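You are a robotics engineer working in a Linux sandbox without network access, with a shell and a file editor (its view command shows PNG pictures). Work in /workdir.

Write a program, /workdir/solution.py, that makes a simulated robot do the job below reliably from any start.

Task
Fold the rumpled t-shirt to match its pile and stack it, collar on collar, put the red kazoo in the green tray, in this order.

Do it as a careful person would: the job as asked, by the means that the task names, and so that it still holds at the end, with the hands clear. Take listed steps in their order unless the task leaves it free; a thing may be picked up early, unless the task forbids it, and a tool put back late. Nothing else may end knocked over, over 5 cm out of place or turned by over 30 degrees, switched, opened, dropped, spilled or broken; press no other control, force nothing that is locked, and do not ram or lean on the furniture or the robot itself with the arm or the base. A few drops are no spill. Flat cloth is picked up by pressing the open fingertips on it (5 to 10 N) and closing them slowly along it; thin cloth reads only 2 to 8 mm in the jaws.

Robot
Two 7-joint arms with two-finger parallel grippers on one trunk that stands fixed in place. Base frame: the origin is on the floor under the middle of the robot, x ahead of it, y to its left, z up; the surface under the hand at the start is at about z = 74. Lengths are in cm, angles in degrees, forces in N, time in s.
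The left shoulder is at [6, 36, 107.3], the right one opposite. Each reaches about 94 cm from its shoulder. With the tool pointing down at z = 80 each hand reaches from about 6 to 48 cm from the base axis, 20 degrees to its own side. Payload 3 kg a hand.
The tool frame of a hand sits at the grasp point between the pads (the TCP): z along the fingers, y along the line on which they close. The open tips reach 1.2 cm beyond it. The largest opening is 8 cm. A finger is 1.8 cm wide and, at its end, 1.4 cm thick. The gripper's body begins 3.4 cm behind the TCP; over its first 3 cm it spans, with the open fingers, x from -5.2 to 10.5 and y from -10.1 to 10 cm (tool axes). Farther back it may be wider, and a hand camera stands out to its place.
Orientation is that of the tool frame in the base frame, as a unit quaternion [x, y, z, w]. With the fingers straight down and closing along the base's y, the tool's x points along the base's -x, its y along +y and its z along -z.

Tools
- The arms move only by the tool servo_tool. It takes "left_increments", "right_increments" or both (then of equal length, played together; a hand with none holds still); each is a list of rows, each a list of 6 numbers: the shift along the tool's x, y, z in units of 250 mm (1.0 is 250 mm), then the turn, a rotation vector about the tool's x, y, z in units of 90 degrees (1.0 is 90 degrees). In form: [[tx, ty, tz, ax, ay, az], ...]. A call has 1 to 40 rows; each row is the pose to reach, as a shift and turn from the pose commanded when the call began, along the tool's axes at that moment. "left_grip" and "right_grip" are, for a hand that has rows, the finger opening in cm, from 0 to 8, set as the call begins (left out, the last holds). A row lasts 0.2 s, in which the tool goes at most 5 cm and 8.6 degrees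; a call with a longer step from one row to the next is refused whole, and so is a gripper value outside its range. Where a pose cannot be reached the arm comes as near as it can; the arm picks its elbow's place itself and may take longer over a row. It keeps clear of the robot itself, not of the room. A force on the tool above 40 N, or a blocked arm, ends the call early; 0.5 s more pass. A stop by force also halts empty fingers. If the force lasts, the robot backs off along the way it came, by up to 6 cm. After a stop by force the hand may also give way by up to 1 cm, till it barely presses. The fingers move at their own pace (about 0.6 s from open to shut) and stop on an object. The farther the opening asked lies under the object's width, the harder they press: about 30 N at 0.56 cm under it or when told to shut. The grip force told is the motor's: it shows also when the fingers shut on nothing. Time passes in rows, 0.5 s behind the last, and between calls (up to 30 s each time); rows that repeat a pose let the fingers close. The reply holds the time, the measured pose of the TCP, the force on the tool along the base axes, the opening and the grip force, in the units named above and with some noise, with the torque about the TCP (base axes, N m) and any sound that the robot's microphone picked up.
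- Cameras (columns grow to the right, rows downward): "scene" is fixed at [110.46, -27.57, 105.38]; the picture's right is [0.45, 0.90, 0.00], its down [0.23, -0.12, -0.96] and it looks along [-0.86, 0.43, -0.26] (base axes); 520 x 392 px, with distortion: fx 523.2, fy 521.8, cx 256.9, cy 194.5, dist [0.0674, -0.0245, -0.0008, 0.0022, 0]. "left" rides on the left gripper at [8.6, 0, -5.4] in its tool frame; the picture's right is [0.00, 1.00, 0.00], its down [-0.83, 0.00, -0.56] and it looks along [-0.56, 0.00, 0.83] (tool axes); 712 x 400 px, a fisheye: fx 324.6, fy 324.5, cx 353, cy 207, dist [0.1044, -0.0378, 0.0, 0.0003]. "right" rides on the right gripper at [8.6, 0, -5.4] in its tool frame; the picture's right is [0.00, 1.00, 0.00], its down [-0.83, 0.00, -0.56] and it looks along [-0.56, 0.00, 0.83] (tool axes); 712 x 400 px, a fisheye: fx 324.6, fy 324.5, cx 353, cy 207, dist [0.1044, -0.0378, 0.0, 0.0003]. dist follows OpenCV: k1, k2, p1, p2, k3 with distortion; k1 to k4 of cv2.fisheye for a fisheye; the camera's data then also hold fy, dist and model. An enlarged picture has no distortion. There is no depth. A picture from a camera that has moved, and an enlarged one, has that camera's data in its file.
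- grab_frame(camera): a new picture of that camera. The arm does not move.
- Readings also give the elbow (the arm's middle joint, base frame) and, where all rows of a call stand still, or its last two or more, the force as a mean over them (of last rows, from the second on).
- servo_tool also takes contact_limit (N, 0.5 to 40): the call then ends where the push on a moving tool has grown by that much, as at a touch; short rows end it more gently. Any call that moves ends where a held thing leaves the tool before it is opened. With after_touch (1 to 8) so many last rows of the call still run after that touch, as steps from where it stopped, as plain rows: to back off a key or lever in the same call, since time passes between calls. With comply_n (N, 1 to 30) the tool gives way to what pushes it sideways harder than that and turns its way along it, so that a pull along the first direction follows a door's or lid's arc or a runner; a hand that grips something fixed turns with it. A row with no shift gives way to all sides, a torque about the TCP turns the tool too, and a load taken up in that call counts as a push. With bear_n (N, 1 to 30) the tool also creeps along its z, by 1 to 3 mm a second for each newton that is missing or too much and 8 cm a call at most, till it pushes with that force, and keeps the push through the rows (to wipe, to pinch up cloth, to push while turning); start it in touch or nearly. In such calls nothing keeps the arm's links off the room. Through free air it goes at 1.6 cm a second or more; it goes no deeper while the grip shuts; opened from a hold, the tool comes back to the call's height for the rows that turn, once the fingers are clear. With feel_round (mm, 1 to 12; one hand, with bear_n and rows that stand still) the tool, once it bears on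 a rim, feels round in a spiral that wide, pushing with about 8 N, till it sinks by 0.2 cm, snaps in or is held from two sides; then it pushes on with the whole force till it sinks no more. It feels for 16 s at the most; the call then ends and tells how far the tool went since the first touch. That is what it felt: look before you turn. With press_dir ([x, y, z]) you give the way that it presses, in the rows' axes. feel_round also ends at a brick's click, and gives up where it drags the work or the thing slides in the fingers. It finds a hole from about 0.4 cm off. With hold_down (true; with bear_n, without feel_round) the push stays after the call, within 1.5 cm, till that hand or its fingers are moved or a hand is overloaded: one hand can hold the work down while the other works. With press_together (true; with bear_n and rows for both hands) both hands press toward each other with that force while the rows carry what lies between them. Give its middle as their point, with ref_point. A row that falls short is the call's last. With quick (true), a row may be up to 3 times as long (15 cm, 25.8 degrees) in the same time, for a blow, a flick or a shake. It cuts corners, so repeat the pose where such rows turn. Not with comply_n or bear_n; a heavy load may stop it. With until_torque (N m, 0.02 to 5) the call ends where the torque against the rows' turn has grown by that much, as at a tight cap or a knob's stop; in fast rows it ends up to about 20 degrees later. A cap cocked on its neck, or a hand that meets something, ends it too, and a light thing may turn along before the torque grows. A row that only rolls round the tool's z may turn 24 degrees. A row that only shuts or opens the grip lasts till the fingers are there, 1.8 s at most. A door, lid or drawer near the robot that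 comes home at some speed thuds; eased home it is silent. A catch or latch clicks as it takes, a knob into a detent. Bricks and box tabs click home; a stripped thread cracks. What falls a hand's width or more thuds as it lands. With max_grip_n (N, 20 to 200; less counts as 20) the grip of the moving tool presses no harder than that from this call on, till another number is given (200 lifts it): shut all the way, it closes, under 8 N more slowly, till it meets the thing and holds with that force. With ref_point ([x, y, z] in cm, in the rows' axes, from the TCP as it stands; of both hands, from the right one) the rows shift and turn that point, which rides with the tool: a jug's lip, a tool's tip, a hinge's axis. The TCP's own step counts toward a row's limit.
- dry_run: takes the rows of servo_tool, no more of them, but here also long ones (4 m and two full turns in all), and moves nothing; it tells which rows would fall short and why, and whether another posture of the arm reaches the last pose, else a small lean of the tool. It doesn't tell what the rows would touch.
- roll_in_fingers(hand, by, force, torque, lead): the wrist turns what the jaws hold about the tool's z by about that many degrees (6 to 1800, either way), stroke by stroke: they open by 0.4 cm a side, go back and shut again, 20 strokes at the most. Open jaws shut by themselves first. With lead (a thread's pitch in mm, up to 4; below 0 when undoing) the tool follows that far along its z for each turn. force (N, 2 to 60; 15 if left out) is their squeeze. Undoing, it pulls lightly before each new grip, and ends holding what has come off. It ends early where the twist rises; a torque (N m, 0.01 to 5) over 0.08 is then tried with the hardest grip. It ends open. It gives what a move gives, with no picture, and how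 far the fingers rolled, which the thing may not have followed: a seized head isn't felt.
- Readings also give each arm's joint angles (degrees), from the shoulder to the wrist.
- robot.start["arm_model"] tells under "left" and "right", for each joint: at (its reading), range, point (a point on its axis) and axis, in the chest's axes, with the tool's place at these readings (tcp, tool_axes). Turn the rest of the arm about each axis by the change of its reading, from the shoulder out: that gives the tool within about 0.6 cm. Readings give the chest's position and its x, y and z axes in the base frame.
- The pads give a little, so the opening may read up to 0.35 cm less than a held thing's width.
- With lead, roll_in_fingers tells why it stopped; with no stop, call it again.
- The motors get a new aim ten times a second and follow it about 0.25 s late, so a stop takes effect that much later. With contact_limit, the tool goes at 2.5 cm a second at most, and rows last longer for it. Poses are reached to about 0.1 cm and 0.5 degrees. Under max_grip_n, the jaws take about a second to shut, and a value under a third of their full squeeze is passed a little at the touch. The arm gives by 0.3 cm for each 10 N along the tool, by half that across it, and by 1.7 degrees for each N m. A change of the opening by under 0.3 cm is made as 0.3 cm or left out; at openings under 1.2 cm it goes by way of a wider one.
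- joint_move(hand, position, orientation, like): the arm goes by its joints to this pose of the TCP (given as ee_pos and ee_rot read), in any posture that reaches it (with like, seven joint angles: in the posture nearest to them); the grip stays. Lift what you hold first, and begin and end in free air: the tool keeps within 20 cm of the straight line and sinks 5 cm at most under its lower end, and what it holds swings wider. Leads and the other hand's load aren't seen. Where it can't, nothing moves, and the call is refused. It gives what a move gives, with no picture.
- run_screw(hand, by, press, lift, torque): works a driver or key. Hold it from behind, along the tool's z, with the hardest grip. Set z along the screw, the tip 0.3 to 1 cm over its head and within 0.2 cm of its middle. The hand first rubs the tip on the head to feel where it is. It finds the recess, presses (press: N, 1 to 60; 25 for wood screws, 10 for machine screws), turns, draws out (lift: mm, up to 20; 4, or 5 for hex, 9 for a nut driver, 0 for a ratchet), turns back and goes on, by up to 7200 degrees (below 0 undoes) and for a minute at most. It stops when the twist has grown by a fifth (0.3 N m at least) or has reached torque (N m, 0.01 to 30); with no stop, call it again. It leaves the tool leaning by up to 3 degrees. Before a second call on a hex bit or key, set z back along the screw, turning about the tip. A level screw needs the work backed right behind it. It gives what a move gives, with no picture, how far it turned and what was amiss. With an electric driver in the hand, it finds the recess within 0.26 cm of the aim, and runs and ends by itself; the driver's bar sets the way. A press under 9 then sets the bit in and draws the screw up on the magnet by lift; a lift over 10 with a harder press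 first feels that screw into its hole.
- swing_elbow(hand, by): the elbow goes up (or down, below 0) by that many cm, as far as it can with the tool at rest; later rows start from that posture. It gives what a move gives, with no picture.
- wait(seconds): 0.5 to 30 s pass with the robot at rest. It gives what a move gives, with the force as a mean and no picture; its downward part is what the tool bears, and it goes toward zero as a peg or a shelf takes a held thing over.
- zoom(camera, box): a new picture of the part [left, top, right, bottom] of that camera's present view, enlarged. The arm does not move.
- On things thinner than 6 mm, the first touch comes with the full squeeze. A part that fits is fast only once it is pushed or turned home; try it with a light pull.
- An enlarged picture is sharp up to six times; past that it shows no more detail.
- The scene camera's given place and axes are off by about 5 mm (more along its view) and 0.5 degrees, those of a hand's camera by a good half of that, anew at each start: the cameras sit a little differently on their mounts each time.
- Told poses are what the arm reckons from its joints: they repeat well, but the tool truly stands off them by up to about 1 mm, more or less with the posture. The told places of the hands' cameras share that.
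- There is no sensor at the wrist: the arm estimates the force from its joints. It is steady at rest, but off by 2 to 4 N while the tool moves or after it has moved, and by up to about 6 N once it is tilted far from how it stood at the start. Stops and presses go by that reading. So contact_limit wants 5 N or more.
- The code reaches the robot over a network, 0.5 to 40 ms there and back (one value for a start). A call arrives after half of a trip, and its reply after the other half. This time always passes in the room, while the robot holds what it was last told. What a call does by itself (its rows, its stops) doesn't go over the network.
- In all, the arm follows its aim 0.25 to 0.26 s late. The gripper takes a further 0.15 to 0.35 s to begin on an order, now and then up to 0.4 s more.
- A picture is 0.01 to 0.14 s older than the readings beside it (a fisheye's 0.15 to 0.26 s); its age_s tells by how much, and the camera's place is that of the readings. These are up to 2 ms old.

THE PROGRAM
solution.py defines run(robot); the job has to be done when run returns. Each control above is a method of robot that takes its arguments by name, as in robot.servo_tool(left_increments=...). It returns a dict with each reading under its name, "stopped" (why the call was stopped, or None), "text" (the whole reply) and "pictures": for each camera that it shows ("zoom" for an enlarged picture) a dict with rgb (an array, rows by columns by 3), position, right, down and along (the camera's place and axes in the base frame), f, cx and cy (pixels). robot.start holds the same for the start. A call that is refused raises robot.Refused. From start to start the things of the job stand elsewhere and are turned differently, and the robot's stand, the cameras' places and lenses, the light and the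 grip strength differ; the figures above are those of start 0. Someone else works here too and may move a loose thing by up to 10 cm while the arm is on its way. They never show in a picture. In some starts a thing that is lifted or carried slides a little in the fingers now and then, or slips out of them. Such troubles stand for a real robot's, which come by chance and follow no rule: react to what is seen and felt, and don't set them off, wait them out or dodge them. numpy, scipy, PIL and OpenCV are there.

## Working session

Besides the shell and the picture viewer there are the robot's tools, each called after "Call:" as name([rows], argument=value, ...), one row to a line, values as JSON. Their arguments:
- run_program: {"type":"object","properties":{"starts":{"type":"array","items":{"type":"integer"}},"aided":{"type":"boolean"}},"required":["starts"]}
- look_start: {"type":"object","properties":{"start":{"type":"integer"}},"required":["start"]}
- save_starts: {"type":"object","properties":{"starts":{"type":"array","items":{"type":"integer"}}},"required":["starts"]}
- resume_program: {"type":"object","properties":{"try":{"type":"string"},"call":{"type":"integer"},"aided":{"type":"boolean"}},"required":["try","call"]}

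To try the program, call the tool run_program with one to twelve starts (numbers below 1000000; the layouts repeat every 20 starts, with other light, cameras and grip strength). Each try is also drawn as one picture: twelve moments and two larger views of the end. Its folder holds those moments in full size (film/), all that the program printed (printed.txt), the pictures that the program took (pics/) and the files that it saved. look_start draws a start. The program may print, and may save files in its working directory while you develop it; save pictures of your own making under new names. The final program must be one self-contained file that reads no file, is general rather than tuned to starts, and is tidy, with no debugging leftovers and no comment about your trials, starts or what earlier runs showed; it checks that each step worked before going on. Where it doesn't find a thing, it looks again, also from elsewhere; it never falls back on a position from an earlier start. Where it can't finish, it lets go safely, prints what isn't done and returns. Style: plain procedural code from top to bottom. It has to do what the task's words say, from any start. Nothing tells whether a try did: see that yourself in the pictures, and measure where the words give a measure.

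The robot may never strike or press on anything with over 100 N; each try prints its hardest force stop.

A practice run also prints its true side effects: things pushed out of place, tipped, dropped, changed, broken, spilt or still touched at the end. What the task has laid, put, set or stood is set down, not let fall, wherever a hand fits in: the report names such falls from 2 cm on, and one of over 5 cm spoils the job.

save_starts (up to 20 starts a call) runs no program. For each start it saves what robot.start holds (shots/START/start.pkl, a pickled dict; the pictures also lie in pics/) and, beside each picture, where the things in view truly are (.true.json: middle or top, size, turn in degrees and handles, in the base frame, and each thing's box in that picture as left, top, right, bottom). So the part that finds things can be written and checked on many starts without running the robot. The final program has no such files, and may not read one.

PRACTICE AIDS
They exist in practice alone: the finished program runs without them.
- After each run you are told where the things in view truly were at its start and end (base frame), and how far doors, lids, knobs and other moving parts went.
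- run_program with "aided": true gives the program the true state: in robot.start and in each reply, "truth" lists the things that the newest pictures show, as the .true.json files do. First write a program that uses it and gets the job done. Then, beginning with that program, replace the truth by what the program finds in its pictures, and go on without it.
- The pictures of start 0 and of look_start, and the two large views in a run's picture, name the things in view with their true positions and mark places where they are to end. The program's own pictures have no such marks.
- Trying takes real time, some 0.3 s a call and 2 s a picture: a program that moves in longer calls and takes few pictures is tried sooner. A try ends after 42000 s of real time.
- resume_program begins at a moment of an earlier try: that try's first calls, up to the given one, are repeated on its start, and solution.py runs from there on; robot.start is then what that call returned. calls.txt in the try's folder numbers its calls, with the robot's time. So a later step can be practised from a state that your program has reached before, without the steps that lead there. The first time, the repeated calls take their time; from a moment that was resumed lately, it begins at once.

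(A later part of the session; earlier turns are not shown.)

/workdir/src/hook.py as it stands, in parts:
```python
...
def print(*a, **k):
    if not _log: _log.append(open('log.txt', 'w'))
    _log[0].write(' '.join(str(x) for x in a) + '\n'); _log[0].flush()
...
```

View /workdir/dev/t.png

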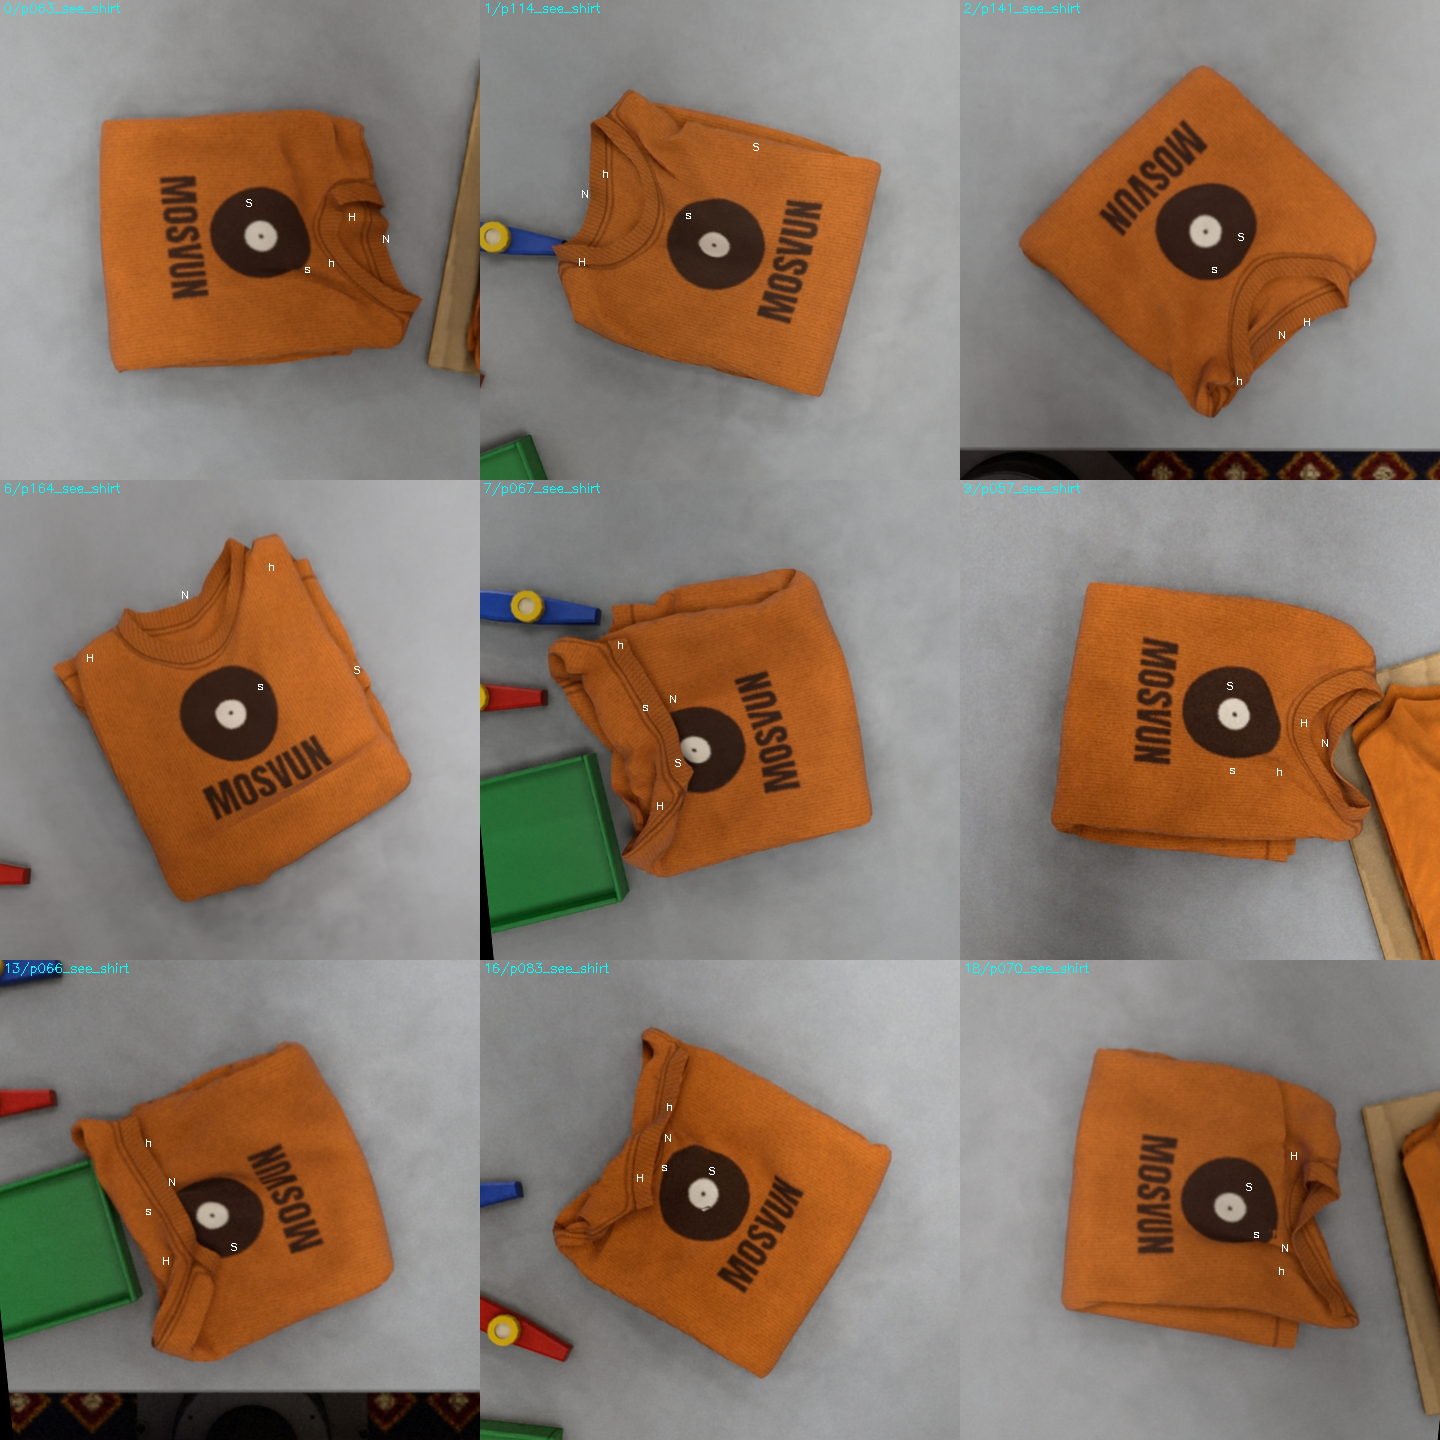

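```bash
cd /workdir; grep -E "^\[(11[0-9]|12[0-3])\]" runs/015_start3/log.txt | cut -c1-520; echo; grep -h -E "STOP" runs/015_start*/log.txt | grep -v "lay_out" | cut -c1-420; echo; grep -h "DRY" runs/015_start*/log.txt | cut -c1-260 | awk '{$1="";print}' | sed 's/[0-9.]\+/N/g' | sort | uniq -c | sort -rn | head -20
```

```text
[110] t256.4 n9 real39 cpu0.0 lay_out<spread_by_side<spread l[82.9,18.2,124.5] e[-0.0,-1.2,0.1] F[1.1,-3.0,1.4] g0.37/12.2 J[-14,32,41,66,-26,58,-66] r[83.0,-17.1,124.3] e[-0.0,1.5,-0.1] F[0.0,3.2,-2.5] g0.39/11.6 J[-28,58,91,62,-74,75,-52] ["left joints allow a turn about the tool's z of: [150.0, -190.0]", "right joints allow a turn about the tool's z of: [170.0, -150.0]", "stopped in row 8 (left hand): the force on the tool changed by as much as was asked; the commanded pose now lies on the row's line, as far alo
[111] t260.7 n18 real81 cpu0.0 lay_out<spread_by_side<spread l[34.4,16.4,77.0] e[-0.2,0.1,0.2] F[1.9,-0.4,0.9] g0.37/12.1 J[2,17,21,159,-51,8,-17] r[34.2,-15.5,77.2] e[-0.4,0.1,0.4] F[-0.1,0.3,-0.2] g0.37/11.0 J[-58,64,71,154,-94,59,3] ["left joints allow a turn about the tool's z of: [210.0, -220.0]", "right joints allow a turn about the tool's z of: [110.0, -210.0]"] 
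[112] t263.0 n5 real24 cpu0.0 let_go<lay_out<spread_by_side l[31.4,16.4,82.0] e[-0.2,0.0,0.2] F[-0.3,-1.3,-0.9] g3.45/0.1 J[-20,0,57,169,0,11,-52] r[31.2,-15.5,82.1] e[0.0,-0.0,-0.1] F[1.1,1.4,0.2] g3.47/0.0 J[-65,62,82,161,-87,61,3] ["left joints allow a turn about the tool's z of: [150.0, -170.0]", "right joints allow a turn about the tool's z of: [110.0, -210.0]"] 
[113] t264.7 n9 real4 cpu0.0 see_shirt<spread l[31.5,16.3,90.2] e[-8.5,-21.7,-17.8] F[-0.3,-1.2,-2.1] g8.0/0.1 J[-2,-27,48,168,35,37,-76] r[31.2,-15.5,83.2] e[-20.2,-15.9,-44.7] F[-0.1,1.1,0.0] g8.0/0.0 J[-66,62,84,161,-85,62,2] ["right hand out of reach, approached as far as the arm can: row 1 (row 1: the arm would meet the robot's body; short by 6.8 cm and 0.0 degrees)", "left joints allow a turn about the tool's z of: [200.0, -220.0]", "right joints allow a turn about the tool's z of: [90.0, -210.0]"] 
[114] t266.6 n7 real5 cpu0.0 see_shirt<spread l[39.9,38.0,108.0] e[-0.1,0.0,0.0] F[0.2,-1.6,0.3] g8.0/0.0 J[-35,-43,28,152,20,69,-51] ["left joints allow a turn about the tool's z of: [230.0, -210.0]"] 
[115] t267.4 n9 real2 cpu0.0 see_shirt<spread r[31.2,-15.4,83.2] e[-20.2,-15.9,-44.7] F[0.0,1.3,-1.2] g8.0/0.0 J[-66,62,84,161,-85,62,2] ["right hand out of reach, approached as far as the arm can: row 1 (row 1: the arm would meet the robot's body; short by 5.4 cm and 0.0 degrees)", "right joints allow a turn about the tool's z of: [90.0, -210.0]"] 
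[116] PIC see_shirt<spread<fold_and_stack cpu 0.0 {'centre': [51.5, 0.7, 74.3], 'corners': [[32.2, 18.9, 74.6], [31.4, -15.8, 74.0], [58.0, -24.8, 74.8], [78.0, 2.7, 74.5]], 'top_z': 75.7, 'own_corners': [[32.1, -16.3, 74.2], [57.6, -24.1, 74.2], [77.4, 3.6, 74.6], [32.2, 18.9, 74.6]], 'lies_open': 0.96, 'neck': [56.2, 19.0, 74.2]} PILE [([56.6, -37.3, 77.9], -86.0)]
[118] t272.5 n11 real22 cpu0.0 pinch<spread_by_side<spread l[34.4,18.4,75.5] e[-0.0,0.0,0.2] F[-0.1,0.4,4.6] g4.0/0.2 J[1,21,16,157,-68,6,-6] r[34.6,-13.8,75.5] e[0.0,-0.0,0.2] F[0.5,0.2,3.3] g4.0/0.8 J[-52,65,67,151,-97,57,5] ["left joints allow a turn about the tool's z of: [210.0, -230.0]", "right joints allow a turn about the tool's z of: [110.0, -210.0]"] 
[119] t273.4 n1 real51 cpu0.0 pinch<spread_by_side<spread l[34.4,18.4,75.4] e[-0.0,0.0,0.3] F[-1.7,1.6,14.3] g4.0/0.8 J[1,21,16,157,-68,6,-6] r[34.6,-13.8,75.4] e[0.0,-0.0,0.3] F[0.7,-1.2,7.2] g4.0/0.1 J[-52,65,67,151,-97,57,5] ["left joints allow a turn about the tool's z of: [210.0, -230.0]", "right joints allow a turn about the tool's z of: [110.0, -210.0]"] 
[120] t279.4 n3 real95 cpu0.0 pinch<spread_by_side<spread l[34.4,18.4,76.7] e[-0.0,0.0,-0.0] F[0.9,-0.7,-1.8] g0.35/12.3 J[-4,18,22,159,-60,8,-14] r[34.5,-13.9,76.5] e[-0.0,-0.0,-0.1] F[0.6,0.6,0.1] g0.35/43.3 J[-54,64,69,152,-95,57,5] ["left joints allow a turn about the tool's z of: [210.0, -230.0]", "right joints allow a turn about the tool's z of: [110.0, -210.0]"] 
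[121] t284.7 n18 real97 cpu0.1 lay_out<spread_by_side<spread l[82.9,15.8,124.4] e[-0.1,-0.2,0.1] F[0.5,0.0,0.4] g0.35/12.0 J[-15,35,46,65,-32,57,-62] r[82.9,-15.2,124.3] e[-0.0,-0.1,-0.0] F[0.5,-0.8,-1.7] g0.35/43.0 J[-26,56,87,62,-71,73,-51] ["left joints allow a turn about the tool's z of: [150.0, -190.0]", "right joints allow a turn about the tool's z of: [170.0, -150.0]"] 
[122] t286.7 n7 real39 cpu0.0 lay_out<spread_by_side<spread l[82.9,18.3,124.5] e[-0.1,-1.1,0.1] F[-0.3,-2.5,-0.2] g0.35/11.8 J[-16,34,46,65,-30,59,-64] r[82.9,-17.6,124.3] e[-0.0,1.0,-0.1] F[0.2,3.2,-1.9] g0.35/43.0 J[-28,56,87,62,-70,74,-53] ["left joints allow a turn about the tool's z of: [150.0, -190.0]", "right joints allow a turn about the tool's z of: [170.0, -150.0]", "stopped in row 7 (left hand): the force on the tool changed by as much as was asked; the commanded pose now lies on the row's line, as far a
[123] t291.1 n18 real73 cpu0.0 lay_out<spread_by_side<spread l[34.6,16.4,76.7] e[0.0,0.1,-0.1] F[-0.2,1.2,0.4] g0.35/12.1 J[-4,19,25,157,-58,9,-12] r[34.5,-16.0,77.0] e[-0.1,-0.4,0.2] F[0.4,1.4,-0.8] g0.32/43.0 J[-56,58,69,154,-93,53,3] ["left joints allow a turn about the tool's z of: [210.0, -220.0]", "right joints allow a turn about the tool's z of: [110.0, -210.0]"] 

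[9] t17.7 n3 real738 cpu0.0 pinch<hang_and_spread<spread r[50.4,-21.7,76.8] e[0.0,-0.0,0.0] F[-0.7,-0.1,0.1] g0.0/23.3 J[16,24,1,142,-2,14,-115] ["right joints allow a turn about the tool's z of: [280.0, -140.0]", 'stopped in row 3 (right hand): the held thing left the tool; the commanded pose is now the measured one'] STOP
[89] t202.0 n11 real14 cpu0.0 set_kazoo_down<put_kazoo_in_tray l[36.3,21.4,76.0] e[-0.0,-0.1,0.2] F[0.2,-1.5,-0.6] g2.23/23.7 J[32,17,-1,163,21,1,-80] ["left joints allow a turn about the tool's z of: [190.0, -240.0]", "stopped in row 11 (left hand): the force on the tool changed by as much as was asked; the commanded pose now lies on the row's line, as far along as the tool got"] STOP
[132] t316.1 n11 real12 cpu0.0 set_kazoo_down<put_kazoo_in_tray l[37.1,21.6,76.1] e[0.1,0.1,0.3] F[-1.8,-2.1,-0.2] g2.26/21.8 J[-11,20,22,157,-62,8,2] ["left joints allow a turn about the tool's z of: [220.0, -210.0]", "stopped in row 11 (left hand): the force on the tool changed by as much as was asked; the commanded pose now lies on the row's line, as far along as the tool got"] STOP
[84] t196.3 n11 real9 cpu0.0 set_kazoo_down<put_kazoo_in_tray l[42.7,16.2,76.0] e[0.1,-0.0,0.2] F[-1.1,1.1,-0.4] g2.23/24.3 J[80,32,-40,145,64,22,-91] ["left joints allow a turn about the tool's z of: [210.0, -210.0]", "stopped in row 11 (left hand): the force on the tool changed by as much as was asked; the commanded pose now lies on the row's line, as far along as the tool got"] STOP
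[101] t249.8 n11 real12 cpu0.0 set_kazoo_down<put_kazoo_in_tray l[35.8,16.1,76.1] e[0.0,0.0,0.3] F[-0.6,0.0,5.3] g2.18/24.2 J[-86,-29,136,153,75,20,-117] ["left joints allow a turn about the tool's z of: [110.0, -240.0]", "stopped in row 11 (left hand): the force on the tool changed by as much as was asked; the commanded pose now lies on the row's line, as far along as the tool got"] STOP
[101] t228.5 n9 real7 cpu0.0 pick_kazoo<put_kazoo_in_tray l[50.4,15.7,76.8] e[0.2,0.1,1.2] F[-0.5,1.2,0.8] g4.0/0.0 J[10,27,12,137,-17,17,-53] ["left joints allow a turn about the tool's z of: [190.0, -230.0]", "stopped in row 8 (left hand): the force on the tool changed by as much as was asked; the commanded pose now lies on the row's line, as far along as the tool got"] STOP
[123] t263.3 n11 real10 cpu0.0 set_kazoo_down<put_kazoo_in_tray l[40.4,23.9,76.1] e[0.1,0.0,0.3] F[-0.3,0.5,0.2] g2.25/25.1 J[9,18,5,158,-26,3,-39] ["left joints allow a turn about the tool's z of: [200.0, -230.0]", 'stops so far: 1, the hardest at 40 N', 'stopped in row 11 (left hand): the force on the tool passed its limit at 40 N (the readings are from after the stop); the commanded pose is now the measured one'] 
[160] t380.3 n11 real12 cpu0.0 set_kazoo_down<put_kazoo_in_tray l[46.0,5.8,76.0] e[0.0,-0.0,0.2] F[-2.2,0.0,1.4] g2.21/26.8 J[-22,49,53,129,-70,40,-2] ["left joints allow a turn about the tool's z of: [210.0, -210.0]", "stopped in row 11 (left hand): the force on the tool changed by as much as was asked; the commanded pose now lies on the row's line, as far along as the tool got"] STOP
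[70] t170.6 n12 real19 cpu0.0 pinch<shift_strip<fold_in_half l[56.4,18.9,76.8] e[-0.2,0.1,1.5] F[0.1,0.5,2.1] g2.99/0.1 J[-8,33,23,127,-31,25,58] r[53.1,-20.2,77.0] e[-0.0,-0.2,1.6] F[2.1,1.0,-2.3] g3.03/0.1 J[-5,38,30,117,-44,62,-11] ["left joints allow a turn about the tool's z of: [290.0, -120.0]", "right joints allow a turn about the tool's z of: [190.0, -210.0]", 'stops so far: 1, the hardest at 40 N', 'stopped 
[76] t180.8 n12 real26 cpu0.0 pinch<shift_strip<fold_in_half l[56.6,18.7,76.8] e[-0.0,-0.1,1.5] F[-0.4,0.1,5.3] g2.99/0.2 J[-9,34,24,126,-31,26,57] r[53.2,-20.1,76.8] e[-0.0,-0.0,1.4] F[0.8,1.0,-1.8] g3.03/0.1 J[-4,39,29,116,-44,63,-11] ["left joints allow a turn about the tool's z of: [290.0, -120.0]", "right joints allow a turn about the tool's z of: [190.0, -210.0]", 'stops so far: 2, the hardest at 40 N', 'stoppe
[82] t190.3 n12 real16 cpu0.0 pinch<shift_strip<fold_in_half l[56.6,18.8,76.8] e[-0.0,-0.0,1.5] F[1.0,2.3,1.6] g2.98/0.5 J[-10,34,25,127,-34,26,59] r[53.1,-20.1,77.0] e[-0.1,-0.0,1.5] F[1.1,1.2,-1.4] g2.98/0.0 J[-4,38,29,116,-43,62,-12] ["left joints allow a turn about the tool's z of: [290.0, -120.0]", "right joints allow a turn about the tool's z of: [190.0, -210.0]", 'stops so far: 3, the hardest at 40 N', 'stoppe
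[88] t199.3 n12 real18 cpu0.0 pinch<shift_strip<fold_in_half l[56.7,18.8,76.8] e[0.1,-0.0,1.5] F[-0.1,-0.9,4.2] g2.99/0.1 J[-9,34,24,127,-33,25,58] r[53.0,-20.0,76.9] e[0.0,0.0,1.5] F[0.5,0.3,-3.0] g3.01/0.0 J[-3,38,28,117,-43,62,-11] ["left joints allow a turn about the tool's z of: [290.0, -120.0]", "right joints allow a turn about the tool's z of: [190.0, -210.0]", 'stops so far: 4, the hardest at 40 N', 'stopped 
[182] t404.3 n11 real10 cpu0.0 set_kazoo_down<put_kazoo_in_tray l[40.5,25.4,76.1] e[0.0,-0.0,0.3] F[0.0,0.8,0.9] g2.24/21.2 J[-110,-26,142,153,71,17,-129] ["left joints allow a turn about the tool's z of: [90.0, -250.0]", 'stops so far: 4, the hardest at 40 N', "stopped in row 11 (left hand): the force on the tool changed by as much as was asked; the commanded pose now lies on the row's line, as far along as the tool
[84] t176.8 n11 real9 cpu0.0 set_kazoo_down<put_kazoo_in_tray l[31.7,23.4,76.3] e[0.1,0.1,0.5] F[-1.2,0.0,0.3] g2.18/19.6 J[47,13,-12,168,31,7,-67] ["left joints allow a turn about the tool's z of: [210.0, -210.0]", "stopped in row 11 (left hand): the force on the tool changed by as much as was asked; the commanded pose now lies on the row's line, as far along as the tool got"] STOP

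      7  DRY choose<spread_by_side<spread left hand would fall short: row N, N (row N: the arm would meet the other arm; short by N cm and N degrees; another posture of the arm reaches the last pose)
      4  DRY choose<spread_by_side<spread left hand would fall short: row N (row N: the arm would meet the other arm; short by N cm and N degrees; another posture of the arm reaches the last pose)
      3  DRY choose<spread_by_side<spread right hand would fall short: row N (row N: the arm would meet the other arm; short by N cm and N degrees; another posture of the arm reaches the last pose)
      3  DRY choose<fold_side<fold_sides left hand would fall short: row N, N, N (row N: the arm would meet the other arm; short by N cm and N degrees; another posture of the arm reaches the last pose)
      2  DRY drag_to_pile<stack<fold_and_stack right hand would fall short: row N, N, N, N, N, N, N, N (row N: joint N at its end (N is at the shoulder); short by N cm and N degrees; another posture of the arm reaches the last pose)
      2  DRY choose<fold_side<fold_sides left hand would fall short: row N, N, N, N, N, N (row N: joint N, N at its end (N is at the shoulder); short by N cm and N degrees; another posture of the arm reaches the last pose)
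      1  DRY drag_to_pile<stack<fold_and_stack right hand would fall short: row N, N, N, N, N, N, N, N (row N: joint N, N at its end (N is at the shoulder); short by N cm and N degrees; another posture of the arm reaches the last pose)
      1  DRY drag_to_pile<stack<fold_and_stack right hand would fall short: row N, N, N, N, N (row N: joint N at its end (N is at the shoulder); short by N cm and N degrees; another posture of the arm reaches the last pose)
      1  DRY choose<hang_and_spread<spread right hand would fall short: row N, N (row N: joint N at its end (N is at the shoulder); short by N cm and N degrees; another posture of the arm reaches the last pose)
      1  DRY choose<fold_side<fold_sides left hand would fall short: row N, N (row N: the arm would meet the other arm; short by N cm and N degrees; another posture of the arm reaches the last pose)
```

```bash
cd /workdir; grep -h -E "joints allow|meet|near as" runs/015_start*/log.txt | grep -v DRY | cut -c1-330 | head -40; grep -c . runs/015_start*/log.txt; for s in 0 9 13 18; do grep -E "^\[" runs/015_start$s/log.txt | grep -E " t[0-9]" | tail -1 | cut -c1-60; done; cat runs/015_start0/log.txt | grep -E "^\[" | grep -v PIC | awk '{print $1,$2,$3,$4,$6}' | tr '\n' ';' | cut -c1-5000
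```

```text
[1] t1.9 n6 real14 cpu0.0 survey l[40.0,38.1,107.9] e[-0.0,0.1,-0.1] F[0.7,-1.7,-0.5] g8.0/0.0 J[5,-39,-8,153,-5,65,-29] r[52.9,-14.9,127.7] e[-0.0,0.1,-0.0] F[0.2,0.7,1.6] g8.0/0.1 J[18,9,3,74,8,117,24] ["left joints allow a turn about the tool's z of: [230.0, -210.0]", "right joints allow a turn about the tool's z of: [90.0, -
[3] t4.5 n8 real19 cpu0.4 look<find_pile r[56.0,-51.8,103.2] e[-0.1,0.0,0.0] F[1.5,0.8,1.5] g8.0/0.0 J[-3,15,-13,102,-4,90,-15] ["right joints allow a turn about the tool's z of: [140.0, -200.0]"] 
[5] t7.4 n9 real21 cpu0.4 see_shirt<spread l[40.0,38.0,108.0] e[-0.0,0.0,-0.0] F[-0.3,-0.5,-0.1] g8.0/0.0 J[5,-39,-8,153,-5,65,-28] r[54.6,-11.6,128.1] e[-0.1,0.1,-0.0] F[0.7,0.4,0.9] g8.0/0.1 J[19,11,6,71,6,112,26] ["left joints allow a turn about the tool's z of: [230.0, -210.0]", "right joints allow a turn about the tool's z 
[8] t11.5 n14 real289 cpu0.0 pinch<hang_and_spread<spread r[50.5,-21.6,75.8] e[0.1,0.0,0.5] F[-2.4,-1.8,13.2] g3.97/0.1 J[16,26,1,141,-1,12,-116] ["right joints allow a turn about the tool's z of: [280.0, -140.0]"] 
[9] t17.7 n3 real738 cpu0.0 pinch<hang_and_spread<spread r[50.4,-21.7,76.8] e[0.0,-0.0,0.0] F[-0.7,-0.1,0.1] g0.0/23.3 J[16,24,1,142,-2,14,-115] ["right joints allow a turn about the tool's z of: [280.0, -140.0]", 'stopped in row 3 (right hand): the held thing left the tool; the commanded pose is now the measured one'] STOP
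[10] t20.5 n11 real132 cpu0.0 see_shirt<spread l[40.0,38.0,108.0] e[-0.0,0.0,-0.0] F[-0.1,-1.6,-1.1] g8.0/0.2 J[5,-39,-8,153,-5,65,-29] r[54.3,-12.7,128.1] e[0.0,-0.1,-0.0] F[0.8,1.0,0.1] g8.0/0.0 J[16,10,8,73,5,112,25] ["left joints allow a turn about the tool's z of: [230.0, -210.0]", "right joints allow a turn about the tool'
[13] t24.4 n12 real195 cpu0.0 pinch<hang_and_spread<spread r[62.0,-5.2,75.9] e[0.1,0.0,0.6] F[-4.2,-2.3,15.3] g4.03/0.8 J[24,43,4,104,-6,33,49] ["right joints allow a turn about the tool's z of: [100.0, -290.0]"] 
[14] t30.4 n3 real695 cpu0.0 pinch<hang_and_spread<spread r[61.9,-5.3,76.7] e[0.0,-0.0,-0.1] F[0.2,-0.3,-0.1] g0.25/9.9 J[24,42,5,105,-6,33,48] ["right joints allow a turn about the tool's z of: [100.0, -290.0]"] 
[15] t36.6 n28 real490 cpu0.1 hang_and_spread<spread<fold_and_stack r[62.3,-28.2,82.0] e[-0.0,-0.0,-0.0] F[-0.9,-0.7,0.1] g0.25/9.6 J[6,27,2,123,-2,30,-127] ["right joints allow a turn about the tool's z of: [280.0, -120.0]"] 
[16] t38.5 n7 real132 cpu0.0 hang_and_spread<spread<fold_and_stack l[40.2,-0.8,103.8] e[0.1,0.0,-0.0] F[1.6,0.0,-0.8] g8.0/0.1 J[23,7,23,112,3,82,15] ["left joints allow a turn about the tool's z of: [220.0, -100.0]"] 
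[19] t41.1 n9 real199 cpu0.0 pinch<hang_and_spread<spread l[35.3,-1.6,75.5] e[0.2,-0.1,0.2] F[-0.8,-0.4,7.2] g3.97/0.0 J[35,28,13,138,-25,15,26] ["left joints allow a turn about the tool's z of: [260.0, -160.0]"] 
[20] t44.1 n3 real195 cpu0.0 pinch<hang_and_spread<spread l[35.3,-1.5,76.8] e[0.2,-0.0,-0.0] F[-0.2,-2.7,-2.2] g0.4/29.8 J[34,26,14,139,-23,17,24] ["left joints allow a turn about the tool's z of: [260.0, -160.0]"] 
[21] t47.5 n12 real243 cpu0.5 lay_out<hang_and_spread<spread l[32.0,12.0,109.9] e[0.0,0.0,-0.1] F[0.9,-2.0,-0.7] g0.4/29.5 J[25,-38,16,148,10,68,-56] r[32.0,-25.2,110.0] e[0.0,-0.0,-0.0] F[1.3,-0.1,0.4] g0.25/9.7 J[13,-53,8,158,6,74,-74] ["left joints allow a turn about the tool's z of: [220.0, -220.0]", "right joints allow a tu
[22] t50.9 n15 real240 cpu0.0 lay_out<hang_and_spread<spread l[32.0,17.8,110.0] e[0.0,-1.6,-0.0] F[0.1,-3.9,-1.9] g0.4/30.1 J[23,-45,10,154,8,71,-62] r[32.0,-31.0,110.0] e[0.0,1.6,-0.0] F[0.7,3.2,0.1] g0.25/9.6 J[9,-56,2,160,2,76,-81] ["left joints allow a turn about the tool's z of: [210.0, -230.0]", "right joints allow a turn 
[23] t54.4 n14 real288 cpu0.0 lay_out<hang_and_spread<spread l[71.0,15.5,76.8] e[0.0,0.1,0.0] F[0.6,-0.1,-1.8] g0.4/30.0 J[13,48,5,93,-6,39,-69] r[70.9,-28.7,76.6] e[-0.1,-0.1,-0.1] F[-0.8,-0.8,0.4] g0.25/9.9 J[6,44,0,101,-1,35,-84] ["left joints allow a turn about the tool's z of: [160.0, -220.0]", "right joints allow a turn ab
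[24] t56.5 n5 real163 cpu0.0 let_go<lay_out<hang_and_spread l[74.0,15.5,81.8] e[-0.0,0.1,0.0] F[0.2,-0.6,-0.9] g3.5/0.1 J[12,47,5,87,-5,47,-70] r[73.9,-28.7,81.7] e[-0.1,-0.1,-0.1] F[0.3,-0.7,-0.3] g3.56/0.1 J[5,42,1,95,-1,43,-84] ["left joints allow a turn about the tool's z of: [160.0, -210.0]", "right joints allow a turn abou
[25] t58.9 n9 real13 cpu0.0 see_shirt<spread l[40.0,38.0,108.0] e[-0.0,0.0,0.0] F[0.7,-0.6,0.0] g8.0/0.0 J[0,-39,-3,153,-2,65,-31] r[54.5,-6.8,128.0] e[0.1,-0.2,-0.1] F[-0.7,0.5,2.0] g7.97/0.1 J[27,14,2,67,7,111,30] ["left joints allow a turn about the tool's z of: [230.0, -210.0]", "right joints allow a turn about the tool's z 
[28] t64.4 n14 real94 cpu0.0 pinch<spread_by_side<spread l[71.0,15.3,75.6] e[0.1,0.1,0.4] F[-1.5,-0.6,5.0] g4.0/0.0 J[14,49,4,93,-5,37,-138] r[45.0,5.2,75.4] e[-0.1,-0.0,0.2] F[-0.3,-0.6,3.7] g3.97/0.1 J[42,36,4,121,-7,24,30] ["left joints allow a turn about the tool's z of: [90.0, -280.0]", "right joints allow a turn about the 
[29] t65.2 n1 real58 cpu0.0 pinch<spread_by_side<spread l[71.0,15.3,75.6] e[0.1,0.1,0.4] F[-1.0,-0.8,5.1] g4.0/0.0 J[14,49,4,93,-5,37,-138] r[45.0,5.2,75.4] e[-0.1,-0.0,0.3] F[-0.3,0.2,5.9] g3.97/0.1 J[42,36,4,121,-7,24,30] ["left joints allow a turn about the tool's z of: [90.0, -280.0]", "right joints allow a turn about the to
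[30] t71.1 n3 real515 cpu0.0 pinch<spread_by_side<spread l[71.0,15.3,76.8] e[0.1,0.1,0.1] F[-0.1,-0.5,0.4] g0.43/30.1 J[14,48,4,94,-5,38,-138] r[45.0,5.2,76.7] e[-0.1,-0.1,-0.0] F[-0.5,-1.3,-0.9] g0.43/9.4 J[41,34,5,122,-6,25,30] ["left joints allow a turn about the tool's z of: [90.0, -280.0]", "right joints allow a turn about 
[31] t75.7 n16 real198 cpu0.1 lay_out<spread_by_side<spread l[74.5,11.7,124.4] e[-0.0,-0.0,0.1] F[-1.0,0.1,-1.1] g0.43/29.5 J[22,24,-3,65,2,75,-55] r[81.9,-13.9,124.2] e[0.0,0.0,-0.2] F[-2.5,-2.3,-1.6] g0.43/9.9 J[10,28,8,65,-5,57,-88] ["left joints allow a turn about the tool's z of: [160.0, -180.0]", "right joints allow a turn
[32] t78.6 n12 real177 cpu0.0 lay_out<spread_by_side<spread l[73.2,16.1,124.4] e[0.3,-1.1,0.1] F[0.2,-2.2,-1.2] g0.43/30.1 J[19,22,-4,66,1,81,-58] r[83.1,-18.2,124.2] e[-0.3,1.2,-0.1] F[-3.0,-0.3,-1.8] g0.43/9.8 J[8,28,8,66,-4,55,-91] ["left joints allow a turn about the tool's z of: [150.0, -180.0]", "right joints allow a turn 
[33] t83.3 n17 real264 cpu0.0 lay_out<spread_by_side<spread l[30.0,1.6,77.1] e[-0.2,-0.1,0.3] F[0.7,0.0,0.3] g0.43/30.5 J[46,20,6,150,-11,10,-11] r[39.1,-29.2,76.8] e[0.1,-0.3,-0.0] F[-0.5,0.4,0.3] g0.4/9.9 J[8,15,0,164,-13,2,-85] ["left joints allow a turn about the tool's z of: [240.0, -190.0]", "right joints allow a turn abou
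[34] t85.3 n5 real121 cpu0.0 let_go<lay_out<spread_by_side l[27.1,0.8,82.1] e[0.0,-0.1,0.0] F[-0.4,-1.7,-0.3] g3.53/0.0 J[45,10,12,154,-5,17,-11] r[36.2,-30.1,81.7] e[0.1,-0.3,-0.1] F[0.5,-0.8,-0.5] g3.5/0.0 J[1,-1,10,171,-1,12,-94] ["left joints allow a turn about the tool's z of: [240.0, -140.0]", "right joints allow a turn ab
[35] t87.9 n9 real17 cpu0.0 see_shirt<spread l[40.0,37.9,108.0] e[0.0,-0.1,0.0] F[-0.4,-1.3,-0.5] g8.0/0.0 J[13,-39,-14,153,-10,66,-24] r[54.5,-7.5,128.0] e[0.2,-0.0,-0.1] F[0.7,0.2,1.6] g8.0/0.1 J[4,15,29,69,0,110,34] ["left joints allow a turn about the tool's z of: [230.0, -210.0]", "right joints allow a turn about the tool's
[37] t89.4 n4 real7 cpu0.2 see_shirt<spread l[40.0,37.9,108.0] e[0.0,-0.1,0.0] F[0.5,-1.4,1.3] g8.0/0.0 J[13,-39,-14,153,-10,66,-24] r[53.3,-9.7,127.9] e[0.1,-0.0,-0.1] F[0.5,-0.7,2.3] g8.0/0.0 J[2,13,29,71,3,113,32] ["left joints allow a turn about the tool's z of: [230.0, -210.0]", "right joints allow a turn about the tool's z
[40] t94.0 n13 real75 cpu0.0 pinch<fold_side<fold_sides l[29.9,-0.5,75.7] e[-0.0,-0.1,0.4] F[-1.7,1.5,11.2] g3.22/0.1 J[53,24,3,147,-7,10,-25] r[37.7,-29.6,75.5] e[0.1,-0.3,0.2] F[-0.9,-2.1,11.3] g3.19/0.0 J[-6,18,10,157,-72,14,-18] ["left joints allow a turn about the tool's z of: [230.0, -200.0]", "right joints allow a turn ab
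[41] t99.9 n3 real519 cpu0.0 pinch<fold_side<fold_sides l[29.9,-0.4,76.8] e[-0.0,-0.0,-0.0] F[0.0,-2.0,-0.9] g0.65/7.3 J[51,22,4,147,-7,11,-26] r[37.7,-29.6,76.7] e[0.1,-0.3,-0.1] F[-0.3,-1.4,-1.4] g0.37/30.0 J[-8,15,12,159,-66,14,-24] ["left joints allow a turn about the tool's z of: [230.0, -200.0]", "right joints allow a turn
[42] t102.9 n12 real216 cpu0.0 fold_side<fold_sides<fold_and_stack l[50.2,0.7,76.8] e[-0.1,0.0,0.1] F[-0.4,-0.8,0.7] g0.65/7.2 J[34,34,4,122,-5,25,-45] r[45.8,-28.8,76.7] e[0.1,0.1,0.0] F[-1.6,-0.5,0.6] g0.37/29.9 J[-22,22,23,150,-43,13,-50] ["left joints allow a turn about the tool's z of: [200.0, -210.0]", "right joints allow 
[43] t109.2 n5 real318 cpu0.0 let_go<fold_side<fold_sides l[53.3,0.8,81.6] e[0.0,-0.1,-0.1] F[-0.7,-0.8,-1.1] g2.45/0.2 J[33,30,4,118,-3,32,-49] r[48.8,-28.7,81.7] e[0.0,0.0,0.0] F[1.0,-1.0,-1.2] g2.36/0.1 J[-32,16,36,148,-28,21,-62] ["left joints allow a turn about the tool's z of: [190.0, -200.0]", "right joints allow a turn a
[44] t111.7 n8 real40 cpu0.0 see_shirt<fold_sides l[40.0,37.9,108.0] e[0.0,-0.1,0.0] F[-0.3,-0.7,-1.6] g7.97/0.1 J[9,-39,-11,153,-8,66,-26] r[56.9,-9.6,123.7] e[0.0,0.2,-0.1] F[-1.4,-0.1,2.1] g7.97/0.1 J[-7,25,45,65,-5,115,36] ["left joints allow a turn about the tool's z of: [230.0, -210.0]", "right joints allow a turn about th
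[47] t115.5 n13 real83 cpu0.0 pinch<fold_side<fold_sides l[72.2,1.1,75.5] e[0.0,-0.1,0.2] F[-0.7,-3.1,5.5] g3.22/0.1 J[26,61,2,70,-3,49,-58] r[64.5,-30.2,75.5] e[0.1,0.1,0.2] F[-0.4,-1.1,4.7] g3.19/0.2 J[-23,44,30,112,-52,40,-50] ["left joints allow a turn about the tool's z of: [170.0, -200.0]", "right joints allow a turn about
[48] t121.6 n3 real274 cpu0.0 pinch<fold_side<fold_sides l[72.1,1.1,76.7] e[-0.0,-0.0,-0.1] F[-0.6,-1.5,-2.2] g0.37/5.5 J[26,60,2,71,-3,50,-58] r[64.5,-30.2,76.8] e[0.0,0.1,-0.0] F[0.2,-0.9,0.8] g0.25/30.1 J[-24,42,31,113,-51,41,-50] ["left joints allow a turn about the tool's z of: [170.0, -200.0]", "right joints allow a turn a
[49] t125.1 n14 real86 cpu0.0 fold_side<fold_sides<fold_and_stack l[48.9,1.3,76.7] e[-0.0,-0.0,0.0] F[0.1,0.0,2.4] g0.4/5.0 J[36,32,3,125,-4,23,-45] r[56.1,-30.2,76.7] e[0.0,0.0,0.0] F[0.8,0.5,1.2] g0.25/29.9 J[-34,35,35,131,-47,28,-53] ["left joints allow a turn about the tool's z of: [200.0, -210.0]", "right joints allow a tur
[50] t127.1 n5 real52 cpu0.0 let_go<fold_side<fold_sides l[46.0,1.4,81.6] e[0.0,-0.0,-0.1] F[-0.1,-2.6,-2.6] g2.39/0.1 J[37,23,4,131,-4,26,-43] r[53.1,-30.1,81.7] e[0.0,0.0,0.0] F[0.2,-1.7,0.0] g2.36/0.0 J[-43,25,45,139,-40,28,-58] ["left joints allow a turn about the tool's z of: [200.0, -200.0]", "right joints allow a turn abo
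[51] t129.5 n8 real8 cpu0.0 see_shirt<see_strip l[40.0,37.8,108.1] e[0.0,-0.2,0.1] F[0.3,-2.8,-0.6] g7.97/0.0 J[10,-39,-12,152,-8,66,-26] r[58.5,-9.8,124.0] e[0.1,0.3,-0.1] F[0.0,-0.1,0.7] g8.0/0.1 J[-14,26,55,67,-12,110,37] ["left joints allow a turn about the tool's z of: [230.0, -210.0]", "right joints allow a turn about the 
[54] t132.7 n8 real7 cpu0.0 fold_in_half<fold_and_stack l[43.8,22.5,96.0] e[-0.0,-0.0,-0.0] F[-1.2,-2.1,-0.1] g4.96/0.2 J[24,-18,-5,159,2,32,-19] r[58.1,-5.1,96.0] e[-0.1,0.2,0.0] F[0.2,0.2,0.2] g4.99/0.1 J[-35,55,76,103,-34,71,-93] ["left joints allow a turn about the tool's z of: [230.0, -180.0]", "right joints allow a turn ab
[55] t135.1 n9 real34 cpu0.0 pinch<fold_in_half<fold_and_stack l[43.8,9.4,75.5] e[-0.0,-0.1,0.2] F[-1.3,-1.2,6.7] g4.96/0.1 J[33,27,1,146,-4,0,1] r[58.1,7.9,75.7] e[-0.1,0.2,0.4] F[-2.8,0.0,12.9] g5.02/0.4 J[-6,75,57,83,-43,58,-89] ["left joints allow a turn about the tool's z of: [260.0, -170.0]", "right joints allow a turn abo
[56] t139.0 n3 real133 cpu0.0 pinch<fold_in_half<fold_and_stack l[43.7,9.5,76.8] e[-0.0,-0.0,0.0] F[1.6,-1.4,-1.6] g0.47/29.6 J[33,24,1,147,-4,1,2] r[58.1,7.8,76.8] e[-0.1,0.1,-0.1] F[0.2,0.3,0.4] g0.43/30.0 J[-7,74,57,84,-42,58,-90] ["left joints allow a turn about the tool's z of: [260.0, -170.0]", "right joints allow a turn a
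[57] t143.2 n18 real130 cpu0.0 fold_in_half<fold_and_stack l[44.0,-28.3,77.3] e[0.0,-0.0,-0.1] F[1.7,0.1,-0.2] g0.47/30.3 J[58,55,2,81,-7,37,28] r[58.3,-26.4,77.5] e[-0.0,-0.0,0.1] F[-0.6,-1.1,2.9] g0.43/29.5 J[-52,62,60,114,-45,58,-110] ["left joints allow a turn about the tool's z of: [260.0, -110.0]", "right joints allow a tu
runs/015_start0/log.txt:105
runs/015_start1/log.txt:150
runs/015_start13/log.txt:99
runs/015_start14/log.txt:137
runs/015_start16/log.txt:118
runs/015_start18/log.txt:141
runs/015_start19/log.txt:117
runs/015_start2/log.txt:179
runs/015_start3/log.txt:168
runs/015_start6/log.txt:212
runs/015_start7/log.txt:134
runs/015_start9/log.txt:100
[93] t207.8 n6 real6 cpu0.3  l[39.7,38.2,108.0] e[-0.3,0.1,-
[88] t182.3 n6 real3 cpu0.2  l[40.0,37.8,108.0] e[0.0,-0.2,0
[88] t202.2 n6 real5 cpu0.2  l[40.0,37.9,108.0] e[0.0,-0.1,0
[127] t269.2 n6 real4 cpu0.2  l[39.9,38.0,108.0] e[-0.1,-0.0
[1] t1.9 n6 real14 survey;[3] t4.5 n8 real19 look<find_pile;[5] t7.4 n9 real21 see_shirt<spread;[8] t11.5 n14 real289 pinch<hang_and_spread<spread;[9] t17.7 n3 real738 pinch<hang_and_spread<spread;[10] t20.5 n11 real132 see_shirt<spread;[13] t24.4 n12 real195 pinch<hang_and_spread<spread;[14] t30.4 n3 real695 pinch<hang_and_spread<spread;[15] t36.6 n28 real490 hang_and_spread<spread<fold_and_stack;[16] t38.5 n7 real132 hang_and_spread<spread<fold_and_stack;[19] t41.1 n9 real199 pinch<hang_and_spread<spread;[20] t44.1 n3 real195 pinch<hang_and_spread<spread;[21] t47.5 n12 real243 lay_out<hang_and_spread<spread;[22] t50.9 n15 real240 lay_out<hang_and_spread<spread;[23] t54.4 n14 real288 lay_out<hang_and_spread<spread;[24] t56.5 n5 real163 let_go<lay_out<hang_and_spread;[25] t58.9 n9 real13 see_shirt<spread;[28] t64.4 n14 real94 pinch<spread_by_side<spread;[29] t65.2 n1 real58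 pinch<spread_by_side<spread;[30] t71.1 n3 real515 pinch<spread_by_side<spread;[31] t75.7 n16 real198 lay_out<spread_by_side<spread;[32] t78.6 n12 real177 lay_out<spread_by_side<spread;[33] t83.3 n17 real264 lay_out<spread_by_side<spread;[34] t85.3 n5 real121 let_go<lay_out<spread_by_side;[35] t87.9 n9 real17 see_shirt<spread;[37] t89.4 n4 real7 see_shirt<spread;[40] t94.0 n13 real75 pinch<fold_side<fold_sides;[41] t99.9 n3 real519 pinch<fold_side<fold_sides;[42] t102.9 n12 real216 fold_side<fold_sides<fold_and_stack;[43] t109.2 n5 real318 let_go<fold_side<fold_sides;[44] t111.7 n8 real40 see_shirt<fold_sides;[47] t115.5 n13 real83 pinch<fold_side<fold_sides;[48] t121.6 n3 real274 pinch<fold_side<fold_sides;[49] t125.1 n14 real86 fold_side<fold_sides<fold_and_stack;[50] t127.1 n5 real52 let_go<fold_side<fold_sides;[51] t129.5 n8 real8 see_shirt<see_strip;[54] t132.7 n8 real7 fold_in_half<fold_and_stack;[55] t135.1 n9 real34 pinch<fold_in_half<fold_and_stack;[56] t139.0 n3 real133 pinch<fold_in_half<fold_and_stack;[57] t143.2 n18 real130 fold_in_half<fold_and_stack;[58] t145.4 n6 real69 let_go<fold_in_half<fold_and_stack;[59] t146.6 n3 real11 fold_in_half<fold_and_stack;[60] t150.1 n11 real9 look<stack;[62] t153.9 n10 real7 see_shirt<see_packet;[64] DRY drag_to_pile<stack<fold_and_stack right would;[66] t157.4 n11 real39 pinch<drag_to_pile<stack;[67] t159.5 n3 real91 pinch<drag_to_pile<stack;[68] t163.7 n17 real137 drag_to_pile<stack<fold_and_stack;[69] t165.3 n4 real36 let_go<drag_to_pile<stack;[70] t167.2 n7 real4 see_shirt<see_packet;[73] t170.9 n13 real29 pinch<drag_to_pile<stack;[74] t173.2 n3 real72 pinch<drag_to_pile<stack;[75] t180.0 n31 real228 drag_to_pile<stack<fold_and_stack;[76] t181.8 n4 real62 let_go<drag_to_pile<stack;[77] t183.7 n7 real11 see_stacked<stack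;[79] t185.7 n6 real5 put_kazoo_in_tray;[80] t187.5 n6 real5 look<see_kazoo_and_tray;[82] t190.4 n9 real9 pick_kazoo<put_kazoo_in_tray;[84] t191.9 n3 real4 pick_kazoo<put_kazoo_in_tray;[85] t194.2 n9 real6 pick_kazoo<put_kazoo_in_tray;[86] t196.0 n2 real6 pick_kazoo<put_kazoo_in_tray;[87] t197.1 n3 real5 pick_kazoo<put_kazoo_in_tray;[88] t199.0 n7 real9 set_kazoo_down<put_kazoo_in_tray;[89] t202.0 n11 real14 set_kazoo_down<put_kazoo_in_tray;[90] t203.6 n4 real6 put_kazoo_in_tray;[91] t205.7 n8 real6 look<see_kazoo_and_tray;[93] t207.8 n6 real6 l[39.7,38.2,108.0];
```

```bash
cd /workdir; grep -l joint_move runs/*/calls.txt | head; grep -h joint_move runs/*/calls.txt | head -5 | cut -c1-300; ls shots | tr '\n' ' '; ls dev; python3 - <<'E'
import glob,re,numpy as np
for f in sorted(glob.glob('runs/015_start*/log.txt')):
    L=[];R=[]
    for l in open(f):
        if 'see_shirt' in l and ' t' in l[:8] and 'PIC' not in l:
            J=re.findall(r'([lr])\[[^\]]*\] e\S+ F\S+ g\S+ J\[([^\]]*)\]',l)
            for h,j in J: (L if h=='l' else R).append(int(j.split(',')[2]))
    print(f[9:17],'L',L,'\n         R',R)
E
```

```text
0 1 10 11 12 13 14 15 16 17 18 19 2 3 4 5 6 7 8 9 cal.py
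e1.py
e2.py
e3.py
e4.py
e5.py
fin.py
last.sh
lay.py
lg.sh
lib0.py
lib1.py
m_left.png
m_right.png
m_scene.png
mg.py
mk.sh
mock.py
mock0.py
mont.py
plan.py
sheet.py
sheet2.py
states.pkl
t.png
t2.png
v1.py
v2.py
v3.py
v4.py
v5.py
start0/l L [-8, -8, -3, -14, -14, -11, -12, -24, -24] 
         R [6, 8, 2, 29, 29, 45, 55, 62, 36]
start1/l L [-7, -1, 3, 10, 11, 11, 15, 14, 13, 38] 
         R [6, 8, 18, 10, 19, 40, 42, 32, 51, 50]
start13/ L [-7, 2, 3, 6, 11, 9, -140] 
         R [8, 2, 8, 35, 16, 38, 46]
start14/ L [-5, -5, -3, -3, -3, 11, 11, 6, 9, 13, 13, 13, 6] 
         R [5, 4, 4, 1, 0, 8, 7, 28, 47, 58, 62, 37, 25]
start16/ L [-4, 5, 7, 10, 10, 15, 14, 27, 42] 
         R [6, 2, 9, 0, 28, 18, 44, 18, 0]
start18/ L [-9, -1, 3, 18, 20, 18, 0, 0] 
         R [11, 12, 20, 40, 44, 53, 67, 42]
start19/ L [-11, -6, 2, 0, 0, -2, -2, -16, -16, -14, -14, -14, -14] 
         R [5, 2, -1, 22, 20, 63, 62, 91, 98, 86, 88, 88, 88]
start2/l L [-7, 4, 14, 30, 22, 26, 26, 131, 40, 40, 46, 41, 42, 31] 
         R [0, -8, -11, -26, -63, -26, -30, -41, -33, -32, -29, -14, -45, -63]
start3/l L [-7, -2, -3, 18, 16, 24, 34, 35, 36, 36, 31, 48, 28, 26, 11, 8, 24, 10] 
         R [8, 7, 2, 18, 26, 26, 93, 89, 94, 96, 90, 84, 84, 83, 83, 79, 82, 82]
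start6/l L [-9, -6, 2, 7, 9, 9, 13, 14, 15, 15, 18, 16, 16, 16, 22, 22, 28, 28, 31, 31, 144, 139, 42] 
         R [10, 8, 28, 47, 56, 55, 29, 40, 40, 39, 36, 36, 98, 103, 48, 48, 58, 58, 29, 36, 48, 39, -35]
start7/l L [-7, 1, 6, 8, 14, 14, 129, 129, 128, 131, 137, 137] 
         R [8, 4, 27, 46, 25, 45, 58, 64, 132, 75, 126, 124]
start9/l L [-4, -2, -13, -13, -11, -29, -29] 
         R [10, 14, 35, 50, 109, 82, 92]
```

Call:
save_starts(starts=[501,522,543,564,585,606,627,648,669,690,711,732,753,774,795,816,837,858,879,900])

```text
shots/501: start.pkl, pics/000_scene.true.json, pics/000_right.true.json, pics/000_left.true.json
shots/522: start.pkl, pics/000_scene.true.json, pics/000_right.true.json, pics/000_left.true.json
shots/543: start.pkl, pics/000_scene.true.json, pics/000_right.true.json, pics/000_left.true.json
shots/564: start.pkl, pics/000_scene.true.json, pics/000_right.true.json, pics/000_left.true.json
shots/585: start.pkl, pics/000_scene.true.json, pics/000_right.true.json, pics/000_left.true.json
shots/606: start.pkl, pics/000_scene.true.json, pics/000_right.true.json, pics/000_left.true.json
shots/627: start.pkl, pics/000_scene.true.json, pics/000_right.true.json, pics/000_left.true.json
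shots/648: start.pkl, pics/000_scene.true.json, pics/000_right.true.json, pics/000_left.true.json
shots/669: start.pkl, pics/000_scene.true.json, pics/000_right.true.json, pics/000_left.true.json
shots/690: start.pkl, pics/000_scene.true.json, pics/000_right.true.json, pics/000_left.true.json
shots/711: start.pkl, pics/000_scene.true.json, pics/000_right.true.json, pics/000_left.true.json
shots/732: start.pkl, pics/000_scene.true.json, pics/000_right.true.json, pics/000_left.true.json
shots/753: start.pkl, pics/000_scene.true.json, pics/000_right.true.json, pics/000_left.true.json
shots/774: start.pkl, pics/000_scene.true.json, pics/000_right.true.json, pics/000_left.true.json
shots/795: start.pkl, pics/000_scene.true.json, pics/000_right.true.json, pics/000_left.true.json
shots/816: start.pkl, pics/000_scene.true.json, pics/000_right.true.json, pics/000_left.true.json
shots/837: start.pkl, pics/000_scene.true.json, pics/000_right.true.json, pics/000_left.true.json
shots/858: start.pkl, pics/000_scene.true.json, pics/000_right.true.json, pics/000_left.true.json
shots/879: start.pkl, pics/000_scene.true.json, pics/000_right.true.json, pics/000_left.true.json
shots/900: start.pkl, pics/000_scene.true.json, pics/000_right.true.json, pics/000_left.true.json
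```

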